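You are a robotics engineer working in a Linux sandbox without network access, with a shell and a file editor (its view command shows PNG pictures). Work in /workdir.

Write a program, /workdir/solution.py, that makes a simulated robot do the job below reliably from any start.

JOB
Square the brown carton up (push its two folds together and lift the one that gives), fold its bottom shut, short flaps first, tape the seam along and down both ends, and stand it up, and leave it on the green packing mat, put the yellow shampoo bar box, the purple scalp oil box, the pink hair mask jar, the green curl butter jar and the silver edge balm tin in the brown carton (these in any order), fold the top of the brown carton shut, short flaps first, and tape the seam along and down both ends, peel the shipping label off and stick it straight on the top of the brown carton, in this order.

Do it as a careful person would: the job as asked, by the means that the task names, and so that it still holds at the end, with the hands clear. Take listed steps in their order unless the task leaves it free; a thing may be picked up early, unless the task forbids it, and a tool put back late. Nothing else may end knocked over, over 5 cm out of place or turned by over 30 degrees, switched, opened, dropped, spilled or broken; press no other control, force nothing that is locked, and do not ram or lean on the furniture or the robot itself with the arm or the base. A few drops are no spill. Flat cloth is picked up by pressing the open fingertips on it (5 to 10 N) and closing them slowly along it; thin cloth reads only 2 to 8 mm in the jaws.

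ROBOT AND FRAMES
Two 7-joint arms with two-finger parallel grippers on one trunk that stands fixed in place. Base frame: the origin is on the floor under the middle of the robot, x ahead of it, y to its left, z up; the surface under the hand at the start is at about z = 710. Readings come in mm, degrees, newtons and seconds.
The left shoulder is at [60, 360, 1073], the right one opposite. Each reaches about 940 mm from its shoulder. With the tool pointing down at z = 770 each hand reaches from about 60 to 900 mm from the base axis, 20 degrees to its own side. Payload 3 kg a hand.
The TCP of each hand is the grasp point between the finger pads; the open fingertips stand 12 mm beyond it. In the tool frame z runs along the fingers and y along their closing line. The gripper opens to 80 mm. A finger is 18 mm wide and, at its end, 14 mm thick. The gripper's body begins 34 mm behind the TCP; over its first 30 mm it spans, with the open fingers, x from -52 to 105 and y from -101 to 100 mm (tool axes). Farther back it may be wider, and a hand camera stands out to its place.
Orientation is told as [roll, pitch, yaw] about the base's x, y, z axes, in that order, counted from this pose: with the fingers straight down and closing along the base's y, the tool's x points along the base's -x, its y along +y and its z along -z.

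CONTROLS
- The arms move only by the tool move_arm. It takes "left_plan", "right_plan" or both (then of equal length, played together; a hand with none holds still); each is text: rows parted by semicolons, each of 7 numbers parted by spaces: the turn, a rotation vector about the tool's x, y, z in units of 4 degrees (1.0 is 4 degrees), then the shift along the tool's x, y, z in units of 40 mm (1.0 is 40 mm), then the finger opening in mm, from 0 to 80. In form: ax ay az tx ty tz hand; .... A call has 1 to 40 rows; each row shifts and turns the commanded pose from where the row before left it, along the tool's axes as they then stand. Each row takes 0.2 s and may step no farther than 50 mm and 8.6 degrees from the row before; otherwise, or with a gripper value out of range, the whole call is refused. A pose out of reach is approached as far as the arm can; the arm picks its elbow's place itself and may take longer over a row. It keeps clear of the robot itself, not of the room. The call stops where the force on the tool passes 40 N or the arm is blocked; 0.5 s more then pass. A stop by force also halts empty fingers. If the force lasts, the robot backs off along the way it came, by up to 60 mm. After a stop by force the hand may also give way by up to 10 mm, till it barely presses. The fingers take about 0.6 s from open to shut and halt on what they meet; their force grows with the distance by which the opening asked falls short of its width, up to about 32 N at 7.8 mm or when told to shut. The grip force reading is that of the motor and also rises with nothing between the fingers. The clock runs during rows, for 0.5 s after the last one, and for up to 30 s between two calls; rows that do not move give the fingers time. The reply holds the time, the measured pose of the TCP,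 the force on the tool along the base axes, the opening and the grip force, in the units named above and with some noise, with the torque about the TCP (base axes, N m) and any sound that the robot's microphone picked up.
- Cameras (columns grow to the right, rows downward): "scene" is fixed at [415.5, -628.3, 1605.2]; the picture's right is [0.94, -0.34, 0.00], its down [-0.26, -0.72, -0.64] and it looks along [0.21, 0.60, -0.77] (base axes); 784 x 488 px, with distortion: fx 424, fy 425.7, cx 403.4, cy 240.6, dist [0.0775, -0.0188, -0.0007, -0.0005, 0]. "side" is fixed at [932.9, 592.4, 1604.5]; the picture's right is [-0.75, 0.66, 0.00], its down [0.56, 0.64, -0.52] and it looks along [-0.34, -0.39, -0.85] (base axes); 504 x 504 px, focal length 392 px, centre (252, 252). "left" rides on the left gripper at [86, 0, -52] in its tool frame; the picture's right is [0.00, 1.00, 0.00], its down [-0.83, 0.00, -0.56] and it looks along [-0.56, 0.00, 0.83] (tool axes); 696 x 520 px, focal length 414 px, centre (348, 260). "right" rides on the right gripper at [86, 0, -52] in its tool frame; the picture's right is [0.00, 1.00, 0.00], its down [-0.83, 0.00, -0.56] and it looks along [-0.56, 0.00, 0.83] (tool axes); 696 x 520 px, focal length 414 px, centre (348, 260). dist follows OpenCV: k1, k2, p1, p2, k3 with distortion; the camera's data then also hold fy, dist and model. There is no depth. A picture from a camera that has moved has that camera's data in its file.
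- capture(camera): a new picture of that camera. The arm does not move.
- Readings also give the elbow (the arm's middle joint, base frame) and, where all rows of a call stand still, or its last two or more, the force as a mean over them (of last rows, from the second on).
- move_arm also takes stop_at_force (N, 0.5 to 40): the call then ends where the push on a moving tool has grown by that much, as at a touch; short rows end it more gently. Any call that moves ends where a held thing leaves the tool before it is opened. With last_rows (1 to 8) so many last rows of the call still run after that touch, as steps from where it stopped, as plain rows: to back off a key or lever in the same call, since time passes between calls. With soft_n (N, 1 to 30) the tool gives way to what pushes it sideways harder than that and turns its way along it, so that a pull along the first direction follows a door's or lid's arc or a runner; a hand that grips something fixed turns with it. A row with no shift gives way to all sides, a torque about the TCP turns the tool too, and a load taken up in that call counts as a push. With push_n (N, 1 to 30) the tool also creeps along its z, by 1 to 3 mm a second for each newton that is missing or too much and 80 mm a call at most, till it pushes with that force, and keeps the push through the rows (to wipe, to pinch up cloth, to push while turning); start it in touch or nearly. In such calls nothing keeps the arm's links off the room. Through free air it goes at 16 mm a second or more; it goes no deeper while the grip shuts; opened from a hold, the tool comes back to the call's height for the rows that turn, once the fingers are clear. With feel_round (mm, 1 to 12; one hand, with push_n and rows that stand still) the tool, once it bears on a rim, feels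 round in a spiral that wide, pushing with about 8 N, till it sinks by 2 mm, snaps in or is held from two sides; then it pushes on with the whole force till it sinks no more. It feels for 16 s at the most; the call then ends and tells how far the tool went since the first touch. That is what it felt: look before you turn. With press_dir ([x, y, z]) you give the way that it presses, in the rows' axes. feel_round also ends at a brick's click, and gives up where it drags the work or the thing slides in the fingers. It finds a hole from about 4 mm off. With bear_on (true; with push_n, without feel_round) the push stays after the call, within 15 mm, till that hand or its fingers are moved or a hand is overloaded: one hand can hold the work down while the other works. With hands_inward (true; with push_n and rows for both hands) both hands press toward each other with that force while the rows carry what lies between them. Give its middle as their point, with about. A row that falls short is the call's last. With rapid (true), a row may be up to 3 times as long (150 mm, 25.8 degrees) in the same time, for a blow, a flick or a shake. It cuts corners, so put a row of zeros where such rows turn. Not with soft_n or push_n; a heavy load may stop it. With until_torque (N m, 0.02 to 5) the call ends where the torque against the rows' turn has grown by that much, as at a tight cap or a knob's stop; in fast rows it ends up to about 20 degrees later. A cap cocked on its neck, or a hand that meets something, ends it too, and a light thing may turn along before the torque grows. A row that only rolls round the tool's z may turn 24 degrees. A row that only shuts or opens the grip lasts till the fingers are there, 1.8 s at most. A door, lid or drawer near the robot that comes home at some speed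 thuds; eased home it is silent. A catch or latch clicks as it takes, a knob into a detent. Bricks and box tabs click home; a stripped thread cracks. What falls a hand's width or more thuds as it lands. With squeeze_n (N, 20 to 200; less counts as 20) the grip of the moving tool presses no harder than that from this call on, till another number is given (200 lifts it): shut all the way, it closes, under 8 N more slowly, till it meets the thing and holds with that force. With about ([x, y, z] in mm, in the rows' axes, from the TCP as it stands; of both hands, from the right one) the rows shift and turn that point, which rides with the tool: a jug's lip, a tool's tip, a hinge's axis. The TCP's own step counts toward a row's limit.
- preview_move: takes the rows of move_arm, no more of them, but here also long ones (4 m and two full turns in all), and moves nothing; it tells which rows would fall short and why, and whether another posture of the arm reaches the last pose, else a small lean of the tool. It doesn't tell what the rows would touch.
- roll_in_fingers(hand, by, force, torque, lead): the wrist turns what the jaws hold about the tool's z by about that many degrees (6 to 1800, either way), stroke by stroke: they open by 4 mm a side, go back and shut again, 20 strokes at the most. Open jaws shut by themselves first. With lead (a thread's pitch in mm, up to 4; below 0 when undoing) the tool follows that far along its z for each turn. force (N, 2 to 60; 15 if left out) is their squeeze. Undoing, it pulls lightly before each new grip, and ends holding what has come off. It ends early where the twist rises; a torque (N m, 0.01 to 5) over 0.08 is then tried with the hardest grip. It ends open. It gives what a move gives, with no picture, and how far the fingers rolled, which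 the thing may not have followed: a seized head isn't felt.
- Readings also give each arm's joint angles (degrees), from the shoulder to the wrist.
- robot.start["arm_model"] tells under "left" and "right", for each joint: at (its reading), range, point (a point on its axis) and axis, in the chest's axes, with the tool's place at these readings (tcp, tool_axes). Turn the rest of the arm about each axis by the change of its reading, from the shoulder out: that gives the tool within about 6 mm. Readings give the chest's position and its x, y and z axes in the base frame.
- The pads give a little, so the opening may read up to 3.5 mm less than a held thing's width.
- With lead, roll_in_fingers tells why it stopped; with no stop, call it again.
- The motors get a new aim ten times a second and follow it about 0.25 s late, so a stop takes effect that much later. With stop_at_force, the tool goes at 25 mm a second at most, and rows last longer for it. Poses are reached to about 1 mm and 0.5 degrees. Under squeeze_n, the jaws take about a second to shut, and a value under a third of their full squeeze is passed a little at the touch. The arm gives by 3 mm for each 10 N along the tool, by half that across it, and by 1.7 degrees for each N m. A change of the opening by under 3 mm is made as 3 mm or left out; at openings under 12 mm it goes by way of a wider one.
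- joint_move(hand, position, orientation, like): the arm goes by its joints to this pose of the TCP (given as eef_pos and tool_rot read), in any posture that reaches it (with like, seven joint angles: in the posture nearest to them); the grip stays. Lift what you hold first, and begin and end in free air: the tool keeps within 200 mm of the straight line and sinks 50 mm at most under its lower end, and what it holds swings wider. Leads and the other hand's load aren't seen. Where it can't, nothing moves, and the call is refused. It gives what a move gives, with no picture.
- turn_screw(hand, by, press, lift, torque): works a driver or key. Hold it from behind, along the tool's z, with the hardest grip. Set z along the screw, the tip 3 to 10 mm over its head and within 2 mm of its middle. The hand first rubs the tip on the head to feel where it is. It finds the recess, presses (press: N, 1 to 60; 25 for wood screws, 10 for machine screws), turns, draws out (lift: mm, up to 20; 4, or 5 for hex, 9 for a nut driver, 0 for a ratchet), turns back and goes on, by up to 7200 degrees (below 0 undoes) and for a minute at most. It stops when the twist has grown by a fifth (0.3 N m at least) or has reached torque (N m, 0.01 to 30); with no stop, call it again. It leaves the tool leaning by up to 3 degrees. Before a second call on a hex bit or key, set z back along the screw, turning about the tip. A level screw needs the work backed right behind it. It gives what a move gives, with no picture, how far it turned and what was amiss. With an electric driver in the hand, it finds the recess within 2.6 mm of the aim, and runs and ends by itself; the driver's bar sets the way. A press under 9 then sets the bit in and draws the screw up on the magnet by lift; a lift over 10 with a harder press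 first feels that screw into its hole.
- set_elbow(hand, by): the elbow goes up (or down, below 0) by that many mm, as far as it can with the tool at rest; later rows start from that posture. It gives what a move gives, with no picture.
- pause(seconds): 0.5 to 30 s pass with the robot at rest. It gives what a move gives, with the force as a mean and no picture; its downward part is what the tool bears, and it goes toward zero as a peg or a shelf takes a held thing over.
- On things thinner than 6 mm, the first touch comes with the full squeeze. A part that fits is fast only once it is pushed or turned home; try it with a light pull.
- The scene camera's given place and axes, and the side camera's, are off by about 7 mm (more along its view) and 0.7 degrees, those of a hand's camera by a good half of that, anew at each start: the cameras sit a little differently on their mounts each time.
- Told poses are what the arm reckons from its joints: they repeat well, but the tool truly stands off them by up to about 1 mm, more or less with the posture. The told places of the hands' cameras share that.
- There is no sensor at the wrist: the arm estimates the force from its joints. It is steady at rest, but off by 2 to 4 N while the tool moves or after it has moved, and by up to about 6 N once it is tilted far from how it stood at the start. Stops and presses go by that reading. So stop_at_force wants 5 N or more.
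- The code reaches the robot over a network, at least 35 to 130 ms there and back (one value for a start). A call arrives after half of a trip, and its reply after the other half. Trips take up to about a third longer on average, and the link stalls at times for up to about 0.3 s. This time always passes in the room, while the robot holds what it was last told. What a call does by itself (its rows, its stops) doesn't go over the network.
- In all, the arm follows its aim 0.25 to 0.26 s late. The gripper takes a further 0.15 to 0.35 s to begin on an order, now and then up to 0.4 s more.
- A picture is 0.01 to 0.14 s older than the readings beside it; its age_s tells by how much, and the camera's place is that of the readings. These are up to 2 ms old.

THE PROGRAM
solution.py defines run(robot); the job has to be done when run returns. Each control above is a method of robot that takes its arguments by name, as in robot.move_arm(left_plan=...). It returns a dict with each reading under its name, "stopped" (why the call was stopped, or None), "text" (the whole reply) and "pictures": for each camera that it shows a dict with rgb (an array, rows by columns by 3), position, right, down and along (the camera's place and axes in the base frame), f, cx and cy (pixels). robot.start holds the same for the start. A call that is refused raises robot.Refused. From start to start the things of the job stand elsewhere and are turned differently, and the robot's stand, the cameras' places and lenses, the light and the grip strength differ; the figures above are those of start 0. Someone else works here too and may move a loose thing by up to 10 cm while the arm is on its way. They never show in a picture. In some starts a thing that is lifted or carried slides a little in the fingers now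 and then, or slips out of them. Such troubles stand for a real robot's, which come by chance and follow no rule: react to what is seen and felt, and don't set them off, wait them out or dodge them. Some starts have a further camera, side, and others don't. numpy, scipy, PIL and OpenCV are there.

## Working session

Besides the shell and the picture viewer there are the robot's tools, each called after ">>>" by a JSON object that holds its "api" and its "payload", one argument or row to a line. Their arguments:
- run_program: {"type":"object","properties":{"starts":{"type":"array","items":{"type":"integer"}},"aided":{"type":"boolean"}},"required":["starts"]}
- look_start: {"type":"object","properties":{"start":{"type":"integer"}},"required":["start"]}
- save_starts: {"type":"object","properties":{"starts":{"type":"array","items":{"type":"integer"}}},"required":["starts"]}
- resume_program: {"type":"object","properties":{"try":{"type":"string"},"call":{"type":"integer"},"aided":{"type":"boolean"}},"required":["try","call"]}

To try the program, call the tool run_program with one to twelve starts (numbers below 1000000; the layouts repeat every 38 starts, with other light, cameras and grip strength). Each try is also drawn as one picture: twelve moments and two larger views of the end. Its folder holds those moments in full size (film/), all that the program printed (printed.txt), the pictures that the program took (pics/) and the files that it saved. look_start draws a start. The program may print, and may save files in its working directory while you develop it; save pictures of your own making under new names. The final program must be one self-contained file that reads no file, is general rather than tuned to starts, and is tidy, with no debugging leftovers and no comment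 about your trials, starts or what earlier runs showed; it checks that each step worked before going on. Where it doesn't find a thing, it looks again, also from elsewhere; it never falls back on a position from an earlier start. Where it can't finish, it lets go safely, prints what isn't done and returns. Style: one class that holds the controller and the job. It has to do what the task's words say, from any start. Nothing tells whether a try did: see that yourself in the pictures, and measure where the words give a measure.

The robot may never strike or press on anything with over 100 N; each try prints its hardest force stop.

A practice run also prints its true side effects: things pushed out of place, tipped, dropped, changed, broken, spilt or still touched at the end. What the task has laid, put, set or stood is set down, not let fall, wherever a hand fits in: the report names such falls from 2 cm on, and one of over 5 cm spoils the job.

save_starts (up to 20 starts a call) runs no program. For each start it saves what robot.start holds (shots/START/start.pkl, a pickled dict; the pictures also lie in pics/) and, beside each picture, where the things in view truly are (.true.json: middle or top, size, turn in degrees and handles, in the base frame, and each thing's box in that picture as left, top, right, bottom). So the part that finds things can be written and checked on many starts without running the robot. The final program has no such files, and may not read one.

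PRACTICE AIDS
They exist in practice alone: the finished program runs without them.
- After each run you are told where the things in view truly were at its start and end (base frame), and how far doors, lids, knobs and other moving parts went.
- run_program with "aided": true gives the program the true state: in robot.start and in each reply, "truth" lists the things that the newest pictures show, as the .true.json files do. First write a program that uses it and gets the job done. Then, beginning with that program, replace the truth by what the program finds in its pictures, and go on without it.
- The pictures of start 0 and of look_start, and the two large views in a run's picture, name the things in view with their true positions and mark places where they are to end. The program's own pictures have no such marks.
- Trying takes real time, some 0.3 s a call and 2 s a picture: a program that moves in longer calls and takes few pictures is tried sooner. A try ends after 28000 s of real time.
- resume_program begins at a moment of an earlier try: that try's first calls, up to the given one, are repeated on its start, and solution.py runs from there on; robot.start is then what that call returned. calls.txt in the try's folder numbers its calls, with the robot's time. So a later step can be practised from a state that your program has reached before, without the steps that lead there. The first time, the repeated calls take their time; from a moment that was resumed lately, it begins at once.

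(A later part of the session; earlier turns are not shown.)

```bash
cd /workdir && wc -l src/*.py && cat src/a_geo.py
```

```text
  237 src/a_geo.py
  430 src/b_vision.py
 1046 src/c_job.py
    4 src/y_run.py
   74 src/z_dev.py
 1791 total
"""Erect, fill, tape and label a carton with two arms. Lengths are in mm, angles in degrees, forces in N."""
import contextlib
import itertools
import re
from types import SimpleNamespace

import cv2
import numpy as np
from scipy import ndimage
from scipy.optimize import least_squares
from scipy.spatial.transform import Rotation

HANDS = ('left', 'right')
SIDES = (1, -1)
DOWN = np.diag([-1.0, 1.0, -1.0, 1.0])
SHOULDER = np.array([60.0, 360.0, 1073.0])

TABLE, MAT = 710.0, 712.0
MAT_HALF = np.array([145.0, 200.0])

# The carton between its creases: half length, half width, wall height, flap length and board thickness.
LONG, WIDE, WALL, FLAP, BOARD = 105.0, 75.0, 101.0, 75.0, 3.5
FLAT_HALF = np.array([WALL / 2 + FLAP, LONG + WIDE])
FLUTE_PITCH = 7.6
# Height of the upper long creases over the mat, by which end is up.
CREASE = {'bottom': 176.7, 'top': 102.7}

# Its shapes: the end that is up, and how far its short and its long flaps are folded in.
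FLAT, LYING = 'flat', 'lying'
TUBE, BOTTOM_SHORTS, BOTTOM_ROOF, BOTTOM_SHUT = (('bottom', *a) for a in ((0, 0), (90, 0), (90, 52), (90, 90)))
UPRIGHT, SPREAD, OPEN_WIDE, TOP_SHORTS, TOP_ROOF, TOP_SHUT = (
    ('top', *a) for a in ((0, 0), (4, -12), (-82, -12), (62, -10), (90, 52), (90, 90)))

# Length, width (across the jaws) and height.
GOODS = {'silver tin': (50, 50, 28), 'yellow box': (68, 50, 30), 'pink jar': (52, 52, 42),
         'purple box': (90, 34, 34), 'green jar': (52, 52, 42)}
# Place along the carton, sideways tilt of the hand, and lowest height of the TCP.
SLOTS = {'silver tin': (-58, -15, 762), 'yellow box': (58, 15, 762), 'pink jar': (-3, -3, 762),
         'purple box': (-3, -3, 789), 'green jar': (56, 8, 785)}
LEAN = 13.0

inv = np.linalg.inv
norm = np.linalg.norm


def shift(x, y, z):
    T = np.eye(4)
    T[:3, 3] = x, y, z
    return T


def turn(axis, degrees):
    T = np.eye(4)
    T[:3, :3] = Rotation.from_euler(axis, degrees, degrees=True).as_matrix()
    return T


def rx(a):
    return turn('x', a)


def ry(a):
    return turn('y', a)


def rz(a):
    return turn('z', a)


def sind(a):
    return np.sin(np.radians(a))


def cosd(a):
    return np.cos(np.radians(a))


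def wrap(a, period=360):
    return (a + period / 2) % period - period / 2


def yaw_of(T):
    return np.degrees(np.arctan2(T[1, 0], T[0, 0]))


def facing(T, yaw):
    """This place of a thing with two like ends, or that place turned round: whichever is nearer to this yaw."""
    return T if abs(wrap(yaw_of(T) - yaw)) <= 90 else T @ rz(180)


def apart(A, B):
    return norm(A[:2, 3] - B[:2, 3])


def on_mat(x, y, yaw=0.0):
    return shift(x, y, MAT) @ rz(yaw)


def apply(T, points):
    return np.asarray(points, float) @ T[:3, :3].T + T[:3, 3]


def angle_between(A, B):
    return np.degrees(Rotation.from_matrix(A[:3, :3].T @ B[:3, :3]).magnitude())


def is_near(A, B):
    return norm(A[:3, 3] - B[:3, 3]) < 8 and angle_between(A, B) < 6


def blend(A, B, t):
    T = shift(*(A[:3, 3] * (1 - t) + B[:3, 3] * t))
    T[:3, :3] = A[:3, :3] @ Rotation.from_rotvec(t * Rotation.from_matrix(A[:3, :3].T @ B[:3, :3]).as_rotvec()).as_matrix()
    return T


def raised(T, dz):
    return shift(0, 0, dz) @ T


def edgewise(side, tilt=0.0):
    """Fingers side by side along x, camera outward, the hand leaning toward its own side."""
    return rx(-side * tilt) @ rz(-side * 90) @ DOWN


def touch(point, normal, R):
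    """The pose with orientation R whose leading fingertip edge lies on a surface at this point."""
    corner = min((R[:3, :3] @ [x, 0, 12] for x in (-9, 9)), key=lambda c: c @ normal)
    return shift(*(np.asarray(point, float) - corner)) @ R


def outer_face(frame, side, half, angle, radius, tilt, gap=0.0, along=0.0):
    """Fingertips on the outside of a flap that hinges at y = side * half and is folded in by this angle."""
    normal = np.array([0, cosd(angle), sind(angle)])
    point = np.array([along, half - radius * sind(angle), radius * cosd(angle)]) + (BOARD + gap) * normal
    return frame @ rz(90 - 90 * side) @ touch(point, normal, edgewise(1, tilt))


def inner_face(frame, side, angle, gap=0.0, radius=55.0):
    """Fingertips on the inside of a short flap that is bent outward by this angle."""
    normal = np.array([0, -cosd(angle), sind(angle)])
    point = np.array([0, LONG + radius * sind(angle), radius * cosd(angle)]) + gap * normal
    return frame @ rz(90 - 90 * side) @ touch(point, normal, edgewise(1, max(angle - 90, 0) / 3))


def short_push(frame, side, angle, gap=0.0, radius=42.0):
    """One finger on a short flap, the other outside the wall, so that the flap can go deep into the carton."""
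    y = LONG - radius * sind(angle) + (BOARD + gap) * cosd(angle)
    z = radius * cosd(angle) + (BOARD + gap) * sind(angle)
    return frame @ shift(22, side * y, z) @ rx(-side * 5) @ shift(0, side * (54 if angle < 85 else 42), 12) @ DOWN


def long_pinch(frame, side, height=62.0, spread=0.0):
    """The jaws over a long flap that is bent outward by spread."""
    return frame @ rz(90 - 90 * side) @ shift(-55, WIDE + BOARD / 2, 0) @ rx(-spread) @ shift(0, 0, height) @ DOWN


def lower_tip(frame, x, z, opening=0.0, slope=70.0):
    """The right hand sloping down along the frame's x, with the tip of its lower finger at this place."""
    return frame @ shift(x, 0, z) @ ry(slope - 90) @ shift(opening / 2, 0, 12) @ edgewise(-1)


def grasp(place, yaw, lean, tilt):
    return shift(*place[:3, 3]) @ rz(yaw) @ ry(lean) @ rx(tilt) @ DOWN


def shoulder_of(hand):
    return SHOULDER[:2] * [1, SIDES[HANDS.index(hand)]]


def bearing_of(hand, place):
    x, y = place[:2, 3] - shoulder_of(hand)
    return float(np.degrees(np.arctan2(y, x)))


def wrist_allows(place, yaw):
    """Whether the left hand can turn to this yaw there."""
    return -195 < yaw - bearing_of('left', place) < 105


def balls_at(T, balls):
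    """Balls are rows of x, y, z and radius."""
    balls = np.array(balls, float)
    return np.c_[apply(T, balls[:, :3]), balls[:, 3]]


def hand_balls(T, opening):
    balls = [(0, s * (opening / 2 + y), z, r) for s in SIDES for y, z, r in ((7, 4, 9), (8, -9, 10), (12, -22, 12))]
    balls += [(0, y, z, 22) for y in np.linspace(-81, 81, 7) for z in (-54, -92)]
    balls += [(-38, 0, -63, 18), (93, 0, -66, 21), (55, 0, -85, 14), (0, 0, -135, 46), (0, 0, -175, 48), (0, 0, -215, 52)]
    return balls_at(T, balls)


def arm_balls(T, opening=80):
    """Rough balls around the left hand, its wrist and its forearm; None when out of reach."""
    axis = T[:3, 2]
    wrist = T[:3, 3] - 207 * axis
    out = wrist - SHOULDER
    out -= axis * (out @ axis)
    joint = wrist - 88 * out / norm(out)
    line = joint - SHOULDER
    reach = norm(line)
    if not 260 < reach < 716:
        return None
    line /= reach
    up = np.array([0, 0, 1.0]) - line * line[2]
    ahead = (reach ** 2 + 327 ** 2 - 393 ** 2) / (2 * reach)
    elbow = SHOULDER + ahead * line + np.sqrt(327 ** 2 - ahead ** 2) * up / norm(up)
    if (joint - elbow) @ axis < -0.35 * 393:
        return None
    arm = [np.r_[joint + t * (elbow - joint), 64] for t in (0, 0.2, 0.4, 0.6)] + [np.r_[(joint + wrist) / 2, 56]]
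    return np.vstack([hand_balls(T, opening), arm])


def clearance(balls, frame, half):
    """Least distance from the balls to the box with this middle and these half sizes."""
    d = np.abs(apply(inv(frame), balls[:, :3])) - half
    return (norm(np.maximum(d, 0), axis=1) + np.minimum(d.max(1), 0) - balls[:, 3]).min()


# The tape gun in its own frame (lying, x from the handle to the roller), and that frame when it stands on its roller.
# The hand leans back until the handle lies against its camera, so that the gun cannot droop in the jaws.
GUN_HANDLE = shift(-39, -17, 0)
GUN_GRIP = GUN_HANDLE @ DOWN @ ry(-17.5)
GUN_ROLLER = np.array([142.0, -52.0, 0.0])
GUN_BALLS = ([(x, -17, 0, 18) for x in range(-138, -20, 28)] + [(142, -52, z, 13) for z in (-18, 0, 18)] + [(100, -20, 0, 32)]
             + [(35 + 28 * cosd(a), 9 + 28 * sind(a), 0, 34) for a in range(0, 360, 45)])
GUN_UPRIGHT = np.array([[0, -1, 0, 0], [0, 0, 1, 0], [-1, 0, 0, 0], [0, 0, 0, 1.0]])

FEEDER_MIDDLE = np.array([26.0, 0.0])
FEEDER_TOP = 785.0


def taping(seam, u, z, lean=0.0, roller=GUN_ROLLER):
    """The right hand with the gun's roller at u along the seam, which runs toward the robot, and z above it."""
    slew = np.clip(0.05 * seam[1, 3], 0, 3) * np.clip(u / LONG, -1, 1)
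    return seam @ shift(u, 0, z) @ rz(slew) @ GUN_UPRIGHT @ rz(lean) @ shift(*-roller) @ GUN_GRIP
```

```bash
cd /workdir && sed -n 1,520p src/c_job.py
```

```text
class Packer:
    """The arm controller and the packing job. A step that fails raises RuntimeError."""

    def __init__(self, robot):
        self.robot = robot
        self.now = robot.start
        self.aim = {h: self.tool(h) for h in HANDS}
        self.jaws = {h: 80.0 for h in HANDS}
        self.sounds = []
        self.way_back = {}
        self.mounts = {h: np.eye(4) for h in HANDS}
        self.mat_views, self.views = [], []
        self.mat = self.carton = self.shape = self.gun = self.gun_home = self.label = None
        self.skew = 0.0
        self.goods, self.sizes = {}, dict(GOODS)
        self.packed, self.vacated, self.missed = [], [], []

    # ------------------------------------------------------------------ controller

    def tool(self, hand):
        roll, pitch, yaw = self.now[hand + '_tool_rot']
        return shift(*self.now[hand + '_eef_pos']) @ rz(yaw) @ ry(pitch) @ rx(roll) @ DOWN

    def force(self, hand):
        return np.array(self.now[hand + '_force'])

    def moment(self, hand):
        return np.array(self.now[hand + '_moment'])

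    def opening(self, hand):
        return self.now[hand + '_opening']

    def note(self, reply):
        self.now = {**self.now, **reply}
        for line in reply['text'].splitlines():
            if line.startswith('heard:'):
                self.sounds += line[6:].replace(',', ' ').split()

    def move(self, left=None, right=None, jaws=None, step=45.0, swing=8.0, rest=0, jolts=2, **options):
        """Take the hands in step through these poses. False if the motion was stopped or fell short."""
        paths = {h: [p] if isinstance(p, np.ndarray) else list(p) for h, p in zip(HANDS, (left, right)) if p is not None}
        self.jaws.update(jaws or {})
        for h in jaws or {}:
            paths.setdefault(h, [self.aim[h]])
        poses = {h: [self.aim[h]] for h in paths}
        for k in range(max(map(len, paths.values()))):
            legs = {h: (poses[h][-1], p[min(k, len(p) - 1)]) for h, p in paths.items()}
            rows = max(max(norm(a[:3, 3] - b[:3, 3]) / step, angle_between(a, b) / swing, 0.5) for a, b in legs.values())
            rows = int(np.ceil(rows))
            for h, (a, b) in legs.items():
                poses[h] += [blend(a, b, (i + 1) / rows) for i in range(rows)]
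        for p in poses.values():
            p += [p[-1]] * rest
            count = len(p) - 1
        for first in range(0, count, 40):
            last = min(first + 40, count)
            plans = {h + '_plan': '; '.join(self.row(p[i], p[i + 1], self.jaws[h]) for i in range(first, last))
                     for h, p in poses.items()}
            self.note(self.robot.move_arm(**plans, **options))
            arrived = True
            for h, p in poses.items():
                gap = norm(self.tool(h)[:3, 3] - p[last][:3, 3])
                lost = self.now['stopped'] or 'short' in self.now['text'] or gap > 12 + 0.6 * norm(self.force(h))
                close = is_near(self.tool(h), p[last]) and not self.now['stopped']
                if lost:
                    p[last] = self.tool(h)
                self.aim[h] = p[last]
                arrived = arrived and (close or not lost)
            jolt = re.search(r'row (\d+).*passed its limit', self.now['stopped'] or '')
            if jolt and jolts and step <= 12:
                # Meeting something hard stops even a slow move that is meant to touch it: go on at half the speed.
                remainder = {h: p[first + max(int(jolt.group(1)) - 1, 1):] for h, p in poses.items()}
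                return self.move(**remainder, step=step / 2, swing=swing / 2, jolts=jolts - 1, **options)
            if not arrived:
                return False
        return True

    @staticmethod
    def row(a, b, opening):
        d = inv(a) @ b
        values = np.r_[np.degrees(Rotation.from_matrix(d[:3, :3]).as_rotvec()) / 4, d[:3, 3] / 40, opening]
        return ' '.join('%.6f' % v for v in values)

    def go(self, left=None, right=None, **options):
        if not self.move(left, right, **options):
            raise RuntimeError('a hand did not get where it was sent (%s)' % (self.now['stopped'] or 'out of reach'))

    def pair(self, pose, values=None, opening=None, **options):
        """Both hands to pose(side), or through pose(side, value) for each value."""
        paths = [pose(s) if values is None else [pose(s, v) for v in values] for s in SIDES]
        self.go(*paths, jaws=None if opening is None else dict.fromkeys(HANDS, opening), **options)

    def wait(self, seconds):
        self.note(self.robot.pause(seconds=seconds))

    def bear_down(self, hand, pose, z, push, step=10):
        """Go to pose(z), then on up or down until the hand presses about this hard. Returns that z."""
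        free = self.force(hand)[2]
        self.go(**{hand: pose(z)}, step=step, rest=2)
        for _ in range(3):
            missing = push - (self.force(hand)[2] - free)
            if abs(missing) < 0.25 * push:
                return z
            z -= np.clip(0.3 * missing, -4, 4)
            self.go(**{hand: pose(z)}, step=4, rest=2)
        if self.force(hand)[2] - free < 0.4 * push:
            raise RuntimeError('the %s hand found nothing to press on' % hand)
        return z

    def lift(self, height, hands=HANDS):
        """Straight up, until the TCPs are at least this high."""
        low = {h: raised(self.aim[h], height - self.aim[h][2, 3]) for h in hands if self.aim[h][2, 3] < height - 2}
        if low:
            self.move(**low)

    def travel(self, left=None, right=None, drift=50, **options):
        """Through free air to these poses. An arm that falls short, or whose elbow has drifted, goes on by its joints."""
        self.move(left, right, **options)
        for hand, side, T in zip(HANDS, SIDES, (left, right)):
            joints = self.now[hand + '_joint angles']
            if T is None or (is_near(self.aim[hand], T) and abs(joints[0]) < 50 and abs(joints[2]) < drift):
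                continue
            angles = Rotation.from_matrix((T @ DOWN)[:3, :3]).as_euler('xyz', degrees=True).tolist()
            bearing = bearing_of(hand, T @ shift(0, 0, -207))
            upright = [-side * bearing, 15, 0, 110, 0, 55, wrap(side * (angles[2] - bearing) + 45) - 45]
            with contextlib.suppress(self.robot.Refused):
                self.note(self.robot.joint_move(hand=hand, position=T[:3, 3].tolist(), orientation=angles, like=upright))
                self.aim[hand] = self.tool(hand)

    def set_down(self, hand, depth):
        """Lower what the hand holds until something bears it."""
        self.move(**{hand: raised(self.aim[hand], -depth)}, step=4, stop_at_force=5)

    def holds(self, hand):
        return self.jaws[hand] == 0 and self.opening(hand) > 1.5

    def put_down(self, hand, above, grip):
        """By way of the poses above, set what the hand holds down in this grasp and let go of it."""
        self.way_back.pop(hand, None)
        self.go(**{hand: [*above, raised(grip, 22)]}, step=25)
        self.move(**{hand: raised(grip, -4)}, step=5, stop_at_force=5)
        self.go(jaws={hand: min(self.opening(hand) + 30, 80)}, rest=1)
        self.go(**{hand: [raised(grip, 45), above[-1]]})

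    def draw_clear(self):
        """After trouble: put back or set down what the hands hold, open them and take them up."""
        self.wait(1)
        for hand in filter(self.holds, HANDS):
            if hand in self.way_back:
                with contextlib.suppress(RuntimeError):
                    self.way_back[hand]()
            if self.holds(hand):
                self.set_down(hand, self.aim[hand][2, 3] - TABLE)
        self.way_back.clear()
        self.move(jaws={h: max(self.jaws[h], min(self.opening(h) + 30, 80)) for h in HANDS}, rest=1)
        self.move(*[self.aim[h] @ shift(0, 0, -30) for h in HANDS], step=15)
        self.lift(990)

    def until(self, done, action, tries=3):
        """Do a step and check it. While it is not done, do it again."""
        trouble = 'it did not come out as it should'
        for _ in range(tries):
            try:
                action()
            except RuntimeError as error:
                trouble = error
                self.draw_clear()
            if done():
                return
        raise RuntimeError(trouble)

    @staticmethod
    def parking(side):
        return shift(480, side * 400, 1030) @ edgewise(side)

    def viewpoint(self, side, aside=0.0):
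        """Beside the carton, with the camera on the line where it meets the mat."""
        x, y = self.carton[:2, 3]
        return shift(min(x - 30, 640) + aside, y + side * 235, 1030) @ edgewise(side, 14)

    def step_back(self, aside=0.0):
        self.lift(990)
        self.travel(*[self.viewpoint(s, aside) for s in SIDES], jaws=dict.fromkeys(HANDS, 80), rest=1)

    def spot(self, kind):
        """Where the carton is worked on: on the mat, as near as both arms need it."""
        x, y = self.mat
        if kind == 'flat':
            return on_mat(min(x - 5, max(x - 45, 640), 690), y)
        if kind == 'tube':
            return on_mat(min(x - 10, max(x - 60, 630), 680), np.clip(60, y - 60, y + 60), 90)
        if kind == 'across':
            return on_mat(min(x - 10, max(x - 60, 650), 695), y - 60, 90)
        x, y = min(x + 10, max(x - 50, 640), 665), max(y - 80, min(y - 20, -60))
        place = on_mat(x, y, 1 - np.clip(0.12 * (x - 640) + 0.02 * y, 0, 6))
        # Folding the long flaps of the top one after the other turns the carton a little to the left.
        return place @ shift(0, -6, 0) @ rz(-5) if self.shape[0] == 'top' else place

    # ------------------------------------------------------------------ looking

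    def picture(self, hand):
        view = read_picture(self.robot.capture(camera=hand)['pictures'][hand], hand)
        view.pose = view.told @ self.mounts[hand]
        return view

    def look_from(self, hand, pose, **options):
        self.lift(pose[2, 3] - 60, [hand])
        self.travel(**{hand: pose}, jaws={hand: 80}, rest=1, **options)
        return self.picture(hand)

    def look_down(self, hand, spot):
        """A picture from over this spot, or from as near to that as the arm gets with ease."""
        shoulder = shoulder_of(hand)
        out = np.asarray(spot) - [30, 0] - shoulder
        place = shoulder + out * np.clip(norm(out), 330, 700) / norm(out)
        return self.look_from(hand, shift(*place, 985) @ ry(16) @ DOWN, drift=15)

    def tune_cameras(self, views):
        """Add these views to those in which the edges of the mat tell how the cameras sit on the hands."""
        self.mat_views += [(v, placed(self.carton, carton_parts(self.shape))) for v in views]
        for _ in range(2):
            sightings = [(v.hand, v.told, mat_edges(v, self.mat, parts)) for v, parts in self.mat_views]
            self.mat, self.mounts = calibrate(sightings, self.mat)
            for view, _ in self.mat_views:
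                view.pose = view.told @ self.mounts[view.hand]

    def survey(self):
        """Find the mat, the flat carton, the label and the tape gun."""
        views = []
        for x in (470, 600):
            outer = [shift(x, y, 1090) @ ry(14) @ DOWN for y in (430, -370)]
            for hand, y in zip(HANDS, (130, -30)):
                self.travel(*outer, rest=1)
                views += [self.picture(hand), self.look_from(hand, shift(x, y, 1090) @ ry(14) @ DOWN)]
            self.mat = find_mat(views)
            marks, self.carton = (0, None) if self.mat is None else find_flat(views, self.mat)
            if marks > 0.8:
                break
        if self.carton is None:
            raise RuntimeError('the mat is nowhere to be seen')
        self.shape = FLAT
        self.tune_cameras(views)
        self.carton = find_flat(views, self.mat)[1]
        self.travel(self.parking(1))
        self.see_gun()
        self.see_label()

    def see_carton(self, *shapes):
        """Find the carton from both sides, in the shape it had or in one of these. Returns the shape that fits best."""
        shapes = shapes or (self.shape,)
        for aside in (0, -70, 40):
            self.step_back(aside)
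            self.views = [self.picture(h) for h in HANDS]
            near = [self.carton]
            far = [on_mat(*(self.mat + d), yaw_of(self.carton) + a) for d in ((0, 0), (-80, 90), (-80, -90)) for a in (0, 45, 90, -45)]
            for starts in (near, near + far):
                fits = [(*fit_carton(self.views, self.mat, shape, starts), shape) for shape in shapes]
                misfit, place, skew, shape = min(fits, key=lambda fit: fit[0])
                if misfit < (0.045 if starts is near else 0.075):
                    self.carton, self.skew, self.shape = place, skew, shape
                    if len(self.mat_views) < 16:
                        self.tune_cameras(self.views)
                        _, self.carton, self.skew = fit_carton(self.views, self.mat, shape, [place])
                    if shape != FLAT:
                        self.carton = facing(self.carton, 45 if shape != LYING else 0)
                    return shape
        raise RuntimeError('the carton is not to be seen as it should be')

    def follow_carton(self):
        """Note how far the carton has moved since it was last seen, by the right camera, which still faces it."""
        was, now = (fit_carton([view], self.mat, self.shape, [self.carton]) for view in (self.views[1], self.picture('right')))
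        if now[0] > was[0] + 0.03:
            raise RuntimeError('the carton is no longer where it was')
        if apart(now[1], was[1]) > 3 or angle_between(now[1], was[1]) > 2:
            self.carton = now[1] @ inv(was[1]) @ self.carton

    def flaps_are(self, shape, before):
        """Whether both of the flaps in which these shapes differ, and which face the cameras, lie as in the first."""
        self.see_carton(shape, before)
        axis = int(abs(wrap(yaw_of(self.carton), 180)) < 45)
        marks = [[flutes(self.views, self.carton, self.skew, s[0], axis, side, s[1 + axis]) for s in (shape, before)] for side in SIDES]
        self.shape = shape if all(1.2 * now > was for now, was in marks) else before
        return self.shape == shape

    def seek(self, hand, name, find, last, spots, least=1):
        """Look at a thing from above, and from other sides if that leaves doubt. If it is not where it was, try these spots."""
        for spot in ([] if last is None else [last[:2, 3]]) + spots:
            views = [self.look_down(hand, spot)]
            found = [find(views, spot)]
            if found[0][0] < 0.3:
                continue
            middle = found[0][1][:2, 3]
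            if norm(middle - spot) > 60:
                views, found = [], []
            for aside in ((0, 0), (-20, 70), (-60, -50))[len(views):]:
                if len(views) >= least and found[-1][0] > 0.78:
                    break
                views.append(self.look_down(hand, middle + aside))
                found.append(find(views, middle))
            best = max(found[least - 1:], key=lambda f: f[0])
            if best[0] > 0.58:
                return best[1:]
        raise RuntimeError('the %s is nowhere to be seen' % name)

    def beside_mat(self, side, *distances):
        return [np.array([x, self.mat[1] + side * d]) for d in distances for x in (650, 480, 800)]

    def see_gun(self):
        self.gun, = self.seek('right', 'tape gun', find_gun, self.gun, self.beside_mat(-1, 300, 480, 100), 1 + (self.gun is not None))

    def see_label(self):
        self.label, = self.seek('right', 'label', lambda views, spot: find_label(views[-1], spot), self.label, self.beside_mat(-1, 450, 300))

    def see_good(self, name):
        """Find this one of the goods, and note the others that show beside it."""
        def find(views, spot):
            found = {n: find_good(views[-1], n, spot) for n in GOODS if n not in self.packed}
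            for n, (score, place, size) in found.items():
                if score > 0.7:
                    self.goods[n], self.sizes[n] = place, size
            return found[name]

        place, self.sizes[name] = self.seek('left', name, find, self.goods.get(name), self.beside_mat(1, 330, 150, 520))
        self.goods[name] = raised(place, (MAT - TABLE) * (np.abs(place[:2, 3] - self.mat) < MAT_HALF).all())

    # ------------------------------------------------------------------ erecting

    def plan_drag(self, end):
        """Where the two hands press on the flat carton: over the mat if they can, and within easy reach."""
        carry = end @ inv(self.carton)
        stroke = yaw_of(carry)
        tips = np.array([(x, y, 0) for x in (-28, 28) for y in (-100, 100)])
        best, most = None, -np.inf
        for x, y, skew in itertools.product(range(-60, 61, 15), range(-120, 121, 15), (0, -15, 15, -30, 30)):
            start = on_mat(*apply(self.carton, [x, y, 0])[:2], skew - stroke / 2)
            if np.any(np.abs(apply(inv(self.carton) @ start, tips)[:, :2]) > FLAT_HALF - 6):
                continue
            on = (MAT_HALF - np.abs(apply(start, tips)[:, :2] - self.mat)).min()
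            reach = [norm(apply(T, [0, side * 92, 0])[:2] - SHOULDER[:2] * [1, side]) for T in (start, carry @ start) for side in SIDES]
            score = min(on, 5) - 0.05 * np.hypot(x, y) - 0.15 * abs(skew) - max(max(reach) - 745, 0) - max(400 - min(reach), 0)
            if score > most:
                best, most = start, score
        return best, carry @ best

    def align_flat(self):
        """Drag the flat carton, pressed by both hands, until its folds lie left and right and its bottom faces us."""
        def press(side, frame, height):
            return frame @ shift(0, side * 92, height + 12) @ edgewise(side, 4)

        goal = self.spot('flat')
        for _ in range(8):
            self.see_carton(FLAT)
            self.carton = settle_flat(self.views, self.mat, self.carton)
            if flat_marks(self.views, self.carton) < 0.9:
                self.carton = find_flat(self.views, self.mat)[1]
            error, away = wrap(-yaw_of(self.carton)), norm(self.carton[:2, 3] - goal[:2, 3])
            if abs(error) < 6 and away < 18:
                return
            target = goal @ rz(error / np.ceil(max(abs(error), 1) / 62) - error)
            start, end = self.plan_drag(target)
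            self.pair(lambda s: press(s, start, 60), opening=30)
            self.pair(lambda s: press(s, start, 16), step=20)
            self.pair(lambda s: press(s, start, 7), step=4, rest=2)
            heights = {s: 7 + np.clip((self.force(h)[2] - 14) * 0.3, -4, 4) for s, h in zip(SIDES, HANDS)}
            self.pair(lambda s, t: press(s, blend(start, end, t), heights[s]), np.linspace(0, 1, 7), step=12, swing=4)
            self.pair(lambda s: press(s, end, 60), step=25)
            self.carton = target
        raise RuntimeError('the flat carton would not come into line')

    def square_up(self):
        """Push the folds together, lift the right one, and lean the tube past square so that it springs back to square."""
        base = self.carton @ shift(0, WIDE, 0)

        def tip(side, y, z, tilt=0.0, up=0.0):
            return base @ shift(0, y, z) @ rx(-side * tilt) @ shift(0, side * 9, 12 - up) @ edgewise(side)

        def folds(side, push, rise=0.0):
            # Both hands lean left, so that they bear on the long walls and the short walls are free to swing out.
            return tip(1, LONG - push, 1.5, 8) if side > 0 else tip(-1, -LONG - 2 * WIDE + push + rise / 28, 1 + rise, -8)

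        def creases(side, row):
            angle, rock, push, tilts = row[0], row[1], row[2], row[3:]
            gap = BOARD * sind(min(angle, 90)) - push
            foot = -LONG - (108 if push < 0 else np.interp(angle, [32, 130], [0, 108]))
            if side > 0:
                return tip(1, foot + 2 * LONG * cosd(rock) + gap, BOARD + 2 * LONG * sind(rock), tilts[0], 3 + min(rock, 4))
            return tip(-1, foot - 2 * WIDE * cosd(angle - rock) - gap, BOARD + 2 * WIDE * sind(angle - rock), tilts[1], 3)

        self.pair(lambda s: raised(folds(s, -9), 35), opening=40)
        self.pair(lambda s: folds(s, -8), step=10)
        self.pair(lambda s: folds(s, 4), step=2)
        self.pair(lambda s, v: folds(s, *v), [(7, 28), (14, 28)], step=4, rest=1)
        self.pair(creases, [(15, 0, 7, 4, -5), (22, 0, 3, 0, 0), (32, 0, 1, 0, 0)], step=6, rest=1)
        if norm(self.tool('left')[:3, 3] - self.tool('right')[:3, 3]) > 373:
            self.pair(lambda s, v: folds(s, *v), [(4, 28), (4, 0), (-9, 0)], step=6)
            raise RuntimeError('the folds did not give')
        self.pair(creases, [(45, 6, 1, 5, 0), (60, 15, 1, 10, 0), (75, 25, 0, 15, 0), (90, 35, 0, 20, 0), (100, 40, 0, 24, 0),
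                            (110, 45, 0, 28, 0), (120, 50, 0, 32, 0), (130, 55, 0, 36, 10), (134, 57, 0, 38, 14)], step=8)
        self.wait(4)
        self.pair(creases, [(125, 50, -1, 36, 5), (115, 42, -1, 34, 0), (108, 34, -1, 34, 0), (102, 26, -1, 34, 0),
                            (97, 18, -2, 34, 0), (93, 11, -3, 34, 0), (90, 6, -4, 34, 0)], step=9)
        self.go(shift(0, 8, 4) @ self.aim['left'], shift(0, -15, 8) @ self.aim['right'], step=5)
        self.go(shift(0, 20, 80) @ self.aim['left'], shift(0, -50, 40) @ self.aim['right'])
        self.carton = base @ shift(0, -123, 0)

    def pinch_flap(self, hand):
        self.go(jaws={hand: 0}, rest=2)
        if not 1.5 < self.opening(hand) < 8:
            raise RuntimeError('the %s hand missed the flap' % hand)

    def stand_bottom_up(self):
        """Take the lying tube by its upper bottom flap and stand it on its top flaps."""
        middle = self.carton @ shift(0, 0, WIDE + BOARD)
        grip = shift(-108, -4, WIDE + BOARD / 2) @ rz(20) @ ry(-90) @ rz(-90) @ DOWN
        goal = self.spot('tube')
        self.go(middle @ shift(-50, 0, 80) @ grip, self.parking(-1), jaws={'left': 50})
        self.go([middle @ shift(-50, 0, 0) @ grip, middle @ grip], step=20)
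        self.pinch_flap('left')
        path = []
        for angle, height in ((0, 90), (15, 125), (30, 150), (45, 158), (60, 160), (75, 152), (90, 137)):
            frame = blend(middle, goal @ rz(-90), angle / 90)
            frame[2, 3] = MAT + height
            path.append(frame @ ry(angle) @ grip)
        self.go(path, step=20, swing=5)
        self.set_down('left', 18)
        self.go(jaws={'left': 40}, rest=1)
        self.go([raised(self.aim['left'], 40), shift(-50, 20, 60) @ self.aim['left']])
        self.carton = goal
        self.travel(shift(-30, 90, 70) @ self.parking(1))

    def erect(self):
        if self.shape == FLAT:
            self.align_flat()
            self.square_up()
        else:
            self.stand_bottom_up()

    def fold_shorts(self):
        """Crease both short flaps as far in as they go, so that they stay down."""
        end = self.shape[0]
        frame = self.carton @ rz(-90) @ shift(0, 0, CREASE[end] - 4)
        deepest = {1: 158, -1: 158} if end == 'bottom' else {1: 108, -1: 135}
        angles = [0, 15, 30, 50, 70, 84, 90] + list(np.linspace(100, deepest[-1], 7))
        self.pair(lambda s: raised(short_push(frame, s, -12, 14), 90), opening=80)
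        self.pair(lambda s: short_push(frame, s, -12, 14), step=25)
        self.pair(lambda s, a: short_push(frame, s, min(a, deepest[s])), angles, step=12)
        self.wait(4 if end == 'bottom' else 15)
        self.pair(lambda s, a: short_push(frame, s, min(a, deepest[s])), angles[-2:1:-1], step=15)
        self.pair(lambda s: raised(short_push(frame, s, 30), 80))

    def pinch_longs(self, spread):
        """Each hand takes one long flap. Returns the frame of the creases."""
        self.carton = facing(self.carton, 135)
        frame = self.carton @ shift(0, 0, CREASE[self.shape[0]])
        self.pair(lambda s: long_pinch(frame, -s, 130, spread), opening=50)
        self.pair(lambda s: long_pinch(frame, -s, 62, spread), step=25)
        self.go(jaws=dict.fromkeys(HANDS, 0), rest=1)
        if not all(1.5 < self.opening(h) < 8 for h in HANDS):
            raise RuntimeError('the hands missed the long flaps')

    def swivel(self, kind, spreads):
        """Slide and turn the carton, held by both long flaps, to this spot on the mat."""
        goal, height = facing(self.spot(kind), 135), CREASE[self.shape[0]]
        self.pair(lambda s, t: long_pinch(raised(blend(self.carton, goal, t), height), -s, 62, np.interp(t, [0, 1], spreads)),
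                  np.linspace(0, 1, 13)[1:])
        self.carton = goal

    def let_go_of_longs(self):
        self.go(jaws=dict.fromkeys(HANDS, 44))
        self.go(*[self.aim[h] @ shift(0, 0, -70) for h in HANDS])

    def stands(self, kind):
        goal = self.spot(kind)
        return apart(self.carton, goal) < 35 and abs(wrap(yaw_of(self.carton) - yaw_of(goal), 180)) < 14

    def bring_to(self, kind):
        """Turn the open carton to this spot, unless it stands there."""
        def carry():
            self.pinch_longs(spread)
            self.swivel(kind, (spread, 0.0))
            self.let_go_of_longs()

        spread = 8.0 * (self.shape[2] < 0)
        if not self.stands(kind):
            self.until(lambda: self.see_carton() and self.stands(kind), carry)

    def fold_longs(self):
        """Crease the long flaps down onto the short ones. They spring back to a roof."""
        end = self.shape[0]
        frame = self.carton @ shift(0, 0, CREASE[end])
        angles = [-10, 0, 10, 20, 30, 45, 60, 75, 85, 92, 98]

        def push(side, angle, gap=0.0):
            if end == 'bottom':
                return outer_face(frame, side, WIDE, angle, 52 - angle / 12, 25, gap)
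            return outer_face(frame, side, WIDE, angle, 62 - angle / 8, 35, gap, -35)

        def hold(z):
            return frame @ shift(-7, 33, z) @ rx(-12) @ shift(0, 0, 12) @ edgewise(1)

        if end == 'bottom':
            self.pair(lambda s: raised(push(s, -10, 12), 70), opening=80)
            self.pair(lambda s: push(s, -10, 12))
            self.pair(push, angles[:5], step=12)
            if max(norm(self.force(h)) for h in HANDS) > 22:
                raise RuntimeError('the long flaps jam on the short ones')
            self.pair(push, angles[5:], step=12)
        else:
            # Over the goods the short flaps do not stay flat, so one hand holds them until a long flap covers them.
            self.go(hold(110), raised(push(-1, -15, 15), 70), jaws=dict.fromkeys(HANDS, 80))
            self.go(hold(50), push(-1, -15, 15))
            self.go(hold(-11), step=12)
            self.go(right=[push(-1, a) for a in angles], step=12)
            self.go([shift(0, 10, 0) @ hold(30), shift(0, 30, 0) @ hold(110), raised(push(1, -15, 15), 70), push(1, -15, 15)])
            self.go([push(1, a) for a in angles], step=12)
        self.wait(4)
        self.go(*[[push(s, a) for a in (90, 75, 60, 45)] + [raised(push(s, 40), 60)] for s in SIDES], step=15)

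    def shove(self, hand, contact, outward, goal):
```

```bash
cd /workdir && sed -n 520,800p src/c_job.py
```

```text
    def shove(self, hand, contact, outward, goal):
        """Push the carton to this place with both fingertips on one wall. Contact and outward are in the carton's frame."""
        def push(frame, gap=0.0):
            return frame @ shift(*np.multiply(outward, gap)) @ contact

        self.go(**{hand: raised(push(self.carton, 20), 110)}, jaws={hand: 80})
        self.go(**{hand: push(self.carton, 15)}, step=20)
        self.go(**{hand: [push(blend(self.carton, goal, t)) for t in (0, 0.5, 1)]}, step=6, swing=2)
        self.go(**{hand: [push(goal, 20), raised(push(goal, 20), 110)]}, step=20)
        self.carton = goal

    # ------------------------------------------------------------------ taping

    def seam(self):
        return self.carton @ shift(0, 0, CREASE[self.shape[0]]) @ rz(180)

    def bring_in_reach(self):
        """Turn the carton to the right if the right hand could not get the gun behind it."""
        def in_reach():
            return norm(apply(taping(self.seam(), -135, -40), [0, 0, -207]) - SHOULDER * [1, -1, 1]) < 798

        def turn_right():
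            contact = touch([30, WIDE + BOARD, 88], [0, 1, 0], edgewise(1, 50))
            self.shove('left', contact, [0, 1, 0], self.carton @ shift(0, -6, 0) @ rz(-6))

        if not in_reach():
            self.until(lambda: self.see_carton() and in_reach(), turn_right)

    def gun_way(self, *grips):
        """From where it is through these grasps: the gun turns about its roller, and rises only to clear what is in its way."""
        def lowest(T):
            balls = np.vstack([balls_at(T @ inv(GUN_GRIP), GUN_BALLS), hand_balls(T, 22)])
            least = max(TABLE + 30 - (balls[:, 2] - balls[:, 3]).min(), 0)
            return next((z for z in least + np.arange(0, 250, 5) if all(clearance(balls + [0, 0, z, 0], *b) > 8 for b in boxes)), 250)

        height = CREASE[self.shape[0]] + (BOARD if self.shape[2] == 90 else 50)
        boxes = [(self.carton, [LONG + BOARD, WIDE + BOARD, height]), (self.label @ shift(*FEEDER_MIDDLE, -40), [75, 62, 40])]
        at = inv(GUN_GRIP) @ shift(*GUN_ROLLER)
        keys = [self.aim['right'], *grips]
        way = [blend(a @ at, b @ at, t) @ inv(at) for a, b in zip(keys, keys[1:]) for t in np.linspace(0, 1, 9)[1:]]
        return [raised(T, z) for T, z in zip(way, ndimage.maximum_filter1d([lowest(T) for T in way], 3))]

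    def gun_grip(self, place, share=1.0):
        """The grasp on the handle, tilted left as far as the hand needs to stay over the label feeder, or a share of that."""
        def tilted(tilt):
            return place @ GUN_HANDLE @ rx(-tilt) @ inv(GUN_HANDLE) @ GUN_GRIP @ ry(1)

        for tilt in range(0, 21, 2):
            body = apply(inv(self.label) @ tilted(tilt), [(x, y, -34) for x in (-20, 20) for y in range(-101, 0, 10)])
            if not np.any((np.abs(body[:, :2] - FEEDER_MIDDLE) < 68).all(1) & (body[:, 2] < 2)):
                break
        return tilted(tilt * share)

    def take_gun(self):
        """The place that it is first taken from is its home, to which it goes back even if it slips from the hand."""
        def grab():
            self.see_gun()
            grip = self.gun_grip(self.gun)
            self.go(right=grip @ shift(0, 0, -70), jaws={'right': 50})
            self.go(right=grip, step=20)
            self.go(jaws={'right': 0}, rest=4)
            if not self.holds('right'):
                raise RuntimeError('the hand missed the tape gun')
            if self.gun_home is None:
                self.gun_home = self.gun
            self.way_back['right'] = self.put_gun_back
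            self.go(right=raised(grip, 40), step=15)
            if not 19 < self.opening('right') < 25:
                raise RuntimeError('the tape gun lies askew in the hand')

        self.until(lambda: self.holds('right'), grab)

    def put_gun_back(self, *via):
        home = self.gun_grip(self.gun_home, 0.7)
        self.go(right=self.gun_way(*via, raised(home, 25)), step=25)
        self.put_down('right', [raised(home, 45)], home)

    def gun_is_home(self):
        self.see_gun()
        return apart(self.gun, self.gun_home) < 30 and angle_between(self.gun, self.gun_home) < 15

    def tidy_gun(self):
        if not self.gun_is_home():
            self.until(self.gun_is_home, lambda: (self.take_gun(), self.put_gun_back()))
        self.gun_home = None

    def tape_seam(self):
        """Run the gun up the far wall, along the seam and down the near wall, then tip it to cut the tape."""
        seam = self.seam()
        roller = GUN_ROLLER.copy()
        tail = -45
        last = [-135, tail, 0]

        def gun(u, z, lean=0.0):
            return taping(seam, u, z, lean, roller)

        def roll(*way, step=8, rest=0):
            last[:len(way[-1])] = way[-1]
            self.go(right=[gun(*w) for w in way], step=step, swing=3, rest=rest)
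            if not 19 < self.opening('right') < 27:
                raise RuntimeError('the tape gun has shifted in the hand')

        def dab(z):
            """A steady push on the far wall would only twist the gun in the jaws; a quick one makes the tape take hold."""
            rips = self.sounds.count('rip')
            for u, up in ((-107, 0), (-103, 4), (-98, 2)):
                for along in (-125, u, -125):
                    roll((along, z + up), step=30)
                if self.sounds.count('rip') > rips:
                    return

        def press_near(z):
            return seam @ shift(89, 0, z) @ ry(25) @ shift(-9, 0, 12) @ rz(180) @ DOWN

        def press_far(z, aside=0.0):
            return seam @ rz(180) @ shift(35, 20 + aside, z) @ rx(-25) @ shift(0, -9, 12) @ edgewise(1)

        self.take_gun()
        self.go(press_near(80), jaws={'left': 68}, step=30)
        # The fingers close in step with the flaps that they push down, or one of them would drag the carton aside.
        for a in (52, 56, 60, 65, 70, 76):
            self.go(press_near(55 * cosd(a) + BOARD * sind(a)), jaws={'left': 2 * (WIDE - 55 * sind(a) + BOARD * cosd(a))}, step=12)
        self.jaws['left'] = 40
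        self.bear_down('left', press_near, -3, 19, step=12)
        self.go(right=self.gun_way(shift(0, -170, 0) @ gun(-138, TABLE - seam[2, 3]), gun(-135, tail + 5)), step=25)
        try:
            self.sounds.clear()
            for z in (tail, -30, -12):
                dab(z)
            if 'rip' not in self.sounds:
                raise RuntimeError('the tape did not take hold')
            roll((-122, 28), (-96, 28), step=15, rest=2)
            free = self.force('right')[2]
            for _ in range(3):
                roll((-94, 10), step=4, rest=2)
                missing = 9 - (self.force('right')[2] - free)
                roller[0] -= np.clip(missing / 2.2, -5, 5)
                if abs(missing) < 3:
                    break
            roll((-70, 8, 8), (0, 8, 8), step=6)
            self.go([press_near(40), shift(0, 200, 60) @ press_near(40), press_far(70, 170)], step=25)
            roll((92, 8, 10), (96, 9.5, 35), step=6)
            self.go(press_far(40), jaws={'left': 80}, step=30)
            self.bear_down('left', press_far, -3, 17)
            roll((104, 9.5, 44), (115, 8, 50), (124, 2, 62), (126, -6, 78))
            roll((114, -6, 78), (109, -38, 78), step=4)
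            self.sounds.clear()
            for lean in (48, 44, 40, 36):
                roll((113, -40, lean))
                if 'snap' in self.sounds:
                    break
        finally:
            u, z, lean = last
            if abs(u) > LONG and z < 9:
                self.move(right=[gun(np.sign(u) * 135, z + 2, min(lean, 48)), gun(np.sign(u) * 145, z + 20, min(lean, 48))], step=8, swing=3)
            self.move([raised(self.aim['left'], 63), shift(0, 200, 123) @ self.aim['left']], step=25)
        half_way = blend(gun(0, 0, 40) @ inv(GUN_GRIP), self.gun_home, W1[2])
        half_way[:3, 3] = apply(self.carton, [-W1[0], -W1[1], 0])
        self.put_gun_back(half_way @ shift(*-GUN_ROLLER) @ GUN_GRIP)

    def seam_is_taped(self):
        """Look at the seam from before and from behind the carton: the tape has to run along it and down both ends."""
        end = self.shape[0]
        roof, shut = (end, 90, 52), (end, 90, 90)
        self.see_carton(shut, roof)
        top = self.carton @ shift(0, 0, CREASE[end])
        hand = HANDS[int(top[1, 3] < 0)]
        views, tails = list(self.views), []
        for frame, pose in ((top @ rz(180), shift(-100, 0, 100) @ ry(8)), (top, shift(-144, 0, 135) @ ry(-11))):
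            views.append(self.look_from(hand, frame @ pose @ DOWN))
            tails += list(tape_shows(views[-1], frame @ shift(-LONG - BOARD, 0, 0) @ ry(90), (10, 30), 0.04))
            self.step_back()
        seam = np.any([tape_shows(v, raised(top, BOARD), range(-95, 96, 19)) for v in views], 0)
        self.shape = shut if seam.mean() > 0.5 else roof
        return seam.all() and all(tails)

    def tape(self):
        self.until(self.seam_is_taped, lambda: (self.bring_in_reach(), self.tape_seam()))
        self.tidy_gun()

    # ------------------------------------------------------------------ standing it up

    def stand_upright(self):
        """Tip the carton onto the left fingers, take its upper top flap with the right, and turn it over."""
        base = self.carton
        outer, height = WIDE + BOARD, CREASE['bottom'] + BOARD / 2

        def tipped(angle):
            return base @ shift(0, outer - 1.5, 0) @ rx(-angle) @ shift(0, 1.5 - outer, 0)

        def against(angle, point, normal, R):
            body = inv(base) @ tipped(angle)
            return base @ touch(apply(body, point), body[:3, :3] @ normal, R)

        def press(angle, gap):
            return against(angle, [0, outer - 16, height + gap], [0, 0, 1], edgewise(1, 22))

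        def push(angle, gap=0.0):
            return against(angle, [0, -outer - gap, 162], [0, -1, 0], edgewise(-1, 45))

        def catch(angle, gap=0.0):
            if angle <= 50:
                return against(angle, [0, outer + gap, height - 22], [0, 1, 0], edgewise(1, 45))
            edge = apply(inv(base) @ tipped(angle), [0, outer, height])
            return base @ shift(*edge) @ edgewise(1, 45) @ shift(9, 0, 10)

        self.go(press(0, 50), raised(push(0, 40), 100), jaws=dict.fromkeys(HANDS, 80))
        self.go(press(0, 5), push(0, 10), step=25)
        free = self.force('left')[2]
        self.go(press(0, -1.5), push(0, 1), step=4, rest=2)
        gap = -1.5 + np.clip((self.force('left')[2] - free - 5) * 0.3, -3, 3)
        angles = (0, 5, 10, 15, 20)
        self.go([press(a, gap) for a in angles], [push(a, 1 - a / 20) for a in angles], step=6)
        self.go([press(20, 40), shift(0, 130, 0) @ press(20, 40), shift(0, 40, 20) @ catch(41), catch(41)], step=25)
        self.go(right=[push(a) for a in (26, 32, 36, 39)], step=6)
        self.go(right=push(39, 50), step=20)
        self.go([catch(a) for a in (45, 50, 55, 60)], step=6)

        crease = shift(0, -WIDE - BOARD / 2, FLAP)
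        grip = crease @ shift(0, 0, -61) @ ry(20) @ rx(180) @ DOWN
        held = tipped(60) @ crease @ rx(-22) @ inv(crease)
        self.go(right=[shift(0, -60, 90) @ held @ grip, held @ grip @ shift(0, 0, -60)], step=25)
        self.go(right=held @ grip, step=15)
        self.pinch_flap('right')
        self.go([shift(0, 45, 45) @ catch(60), shift(0, 110, 200) @ catch(60)], raised(self.aim['right'], 10), step=25)
        goal = self.spot('across')
        start, end = apply(held, [0, 0, 114]), goal[:3, 3] + [0, 0, 80]
        path = []
        for t in np.linspace(0, 1, 7)[1:]:
            place = start * (1 - t) + end * t + [0, 0, 55 * sind(180 * t)]
            path.append(shift(*place) @ rz(yaw_of(base) * (1 - t) + 90 * t) @ rx(-82 - 98 * t) @ shift(0, 0, -114) @ grip)
        self.go(self.parking(1), path[0], step=30)
        self.go(right=path[1:], step=20, swing=5)
        self.set_down('right', 25)
        self.go(jaws={'right': 40}, rest=1)
        self.go(right=raised(self.aim['right'], 100))
        self.carton = goal

    # ------------------------------------------------------------------ filling

    def spread_longs(self):
        """Bend the long top flaps a little outward. The carton is turned for that, and back."""
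        self.pinch_longs(0.0)
        self.swivel('along', (0.0, 0.0))
        frame = self.carton @ shift(0, 0, CREASE['top'])
        self.pair(lambda s, a: long_pinch(frame, -s, 62, a), (12, 24, 35), step=10, swing=4)
        self.wait(3)
        self.pair(lambda s, a: long_pinch(frame, -s, 62, a), (24, 12), step=10, swing=4)
        self.shape = SPREAD
        self.swivel('across', (12.0, 3.0))
        self.let_go_of_longs()

    def bend_shorts_out(self):
        """Lay the short top flaps flat outside, so that the hand gets down to the floor of the carton."""
        frame = self.carton @ rz(-90) @ shift(0, 0, CREASE['top'] - 2)
        angles = [0, 15, 30, 45, 60, 75, 90, 100, 110, 120, 130, 140]
        self.pair(lambda s: raised(inner_face(frame, s, 0, 15), 100), opening=80)
        self.pair(lambda s: inner_face(frame, s, 0, 10), step=25)
        self.pair(lambda s, a: inner_face(frame, s, a), angles, step=12)
        self.wait(3)
        self.pair(lambda s, a: inner_face(frame, s, a), [125, 110, 95, 80, 65], step=15)

    def room(self, name, grip, held=False):
        """How far the left arm in this grasp stays from the carton, the other goods and what stands behind the mat."""
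        balls = arm_balls(grip, self.gape(name) if not held else self.sizes[name][1])
        if balls is None:
            return -np.inf
        if held:
            length, _, height = self.sizes[name]
            balls = np.vstack([balls, [*grip[:3, 3] - [0, 0, height / 2], np.hypot(length, height) / 2]])
        boxes = [(self.carton @ shift(0, 0, 90), [LONG + 5, WIDE + 22, 90]),
                 (self.carton @ shift(0, 0, 106), [LONG + FLAP + 4, WIDE + 4, 12]),
                 (shift(self.mat[0] + 200, self.mat[1] - 115, TABLE) @ ry(36) @ shift(100, 0, 160), [100, 215, 170])]
        boxes += [(raised(T, -self.sizes[n][2] / 2), np.array(self.sizes[n]) / 2 * (1 if 'box' in n else [0.9, 0.9, 1]))
                  for n, T in self.goods.items() if n != name]
        return min([clearance(balls, *box) for box in boxes] + [(balls[:, 2] - balls[:, 3]).min() - TABLE + 12])

    def gape(self, name):
        return min(self.sizes[name][1] + 28, 80)

    def plan_pick(self, name, place, leans=(LEAN, 0, 22, 30, 38, -13, -22, -30), tilts=(0, -12, 12, -22, 22)):
```

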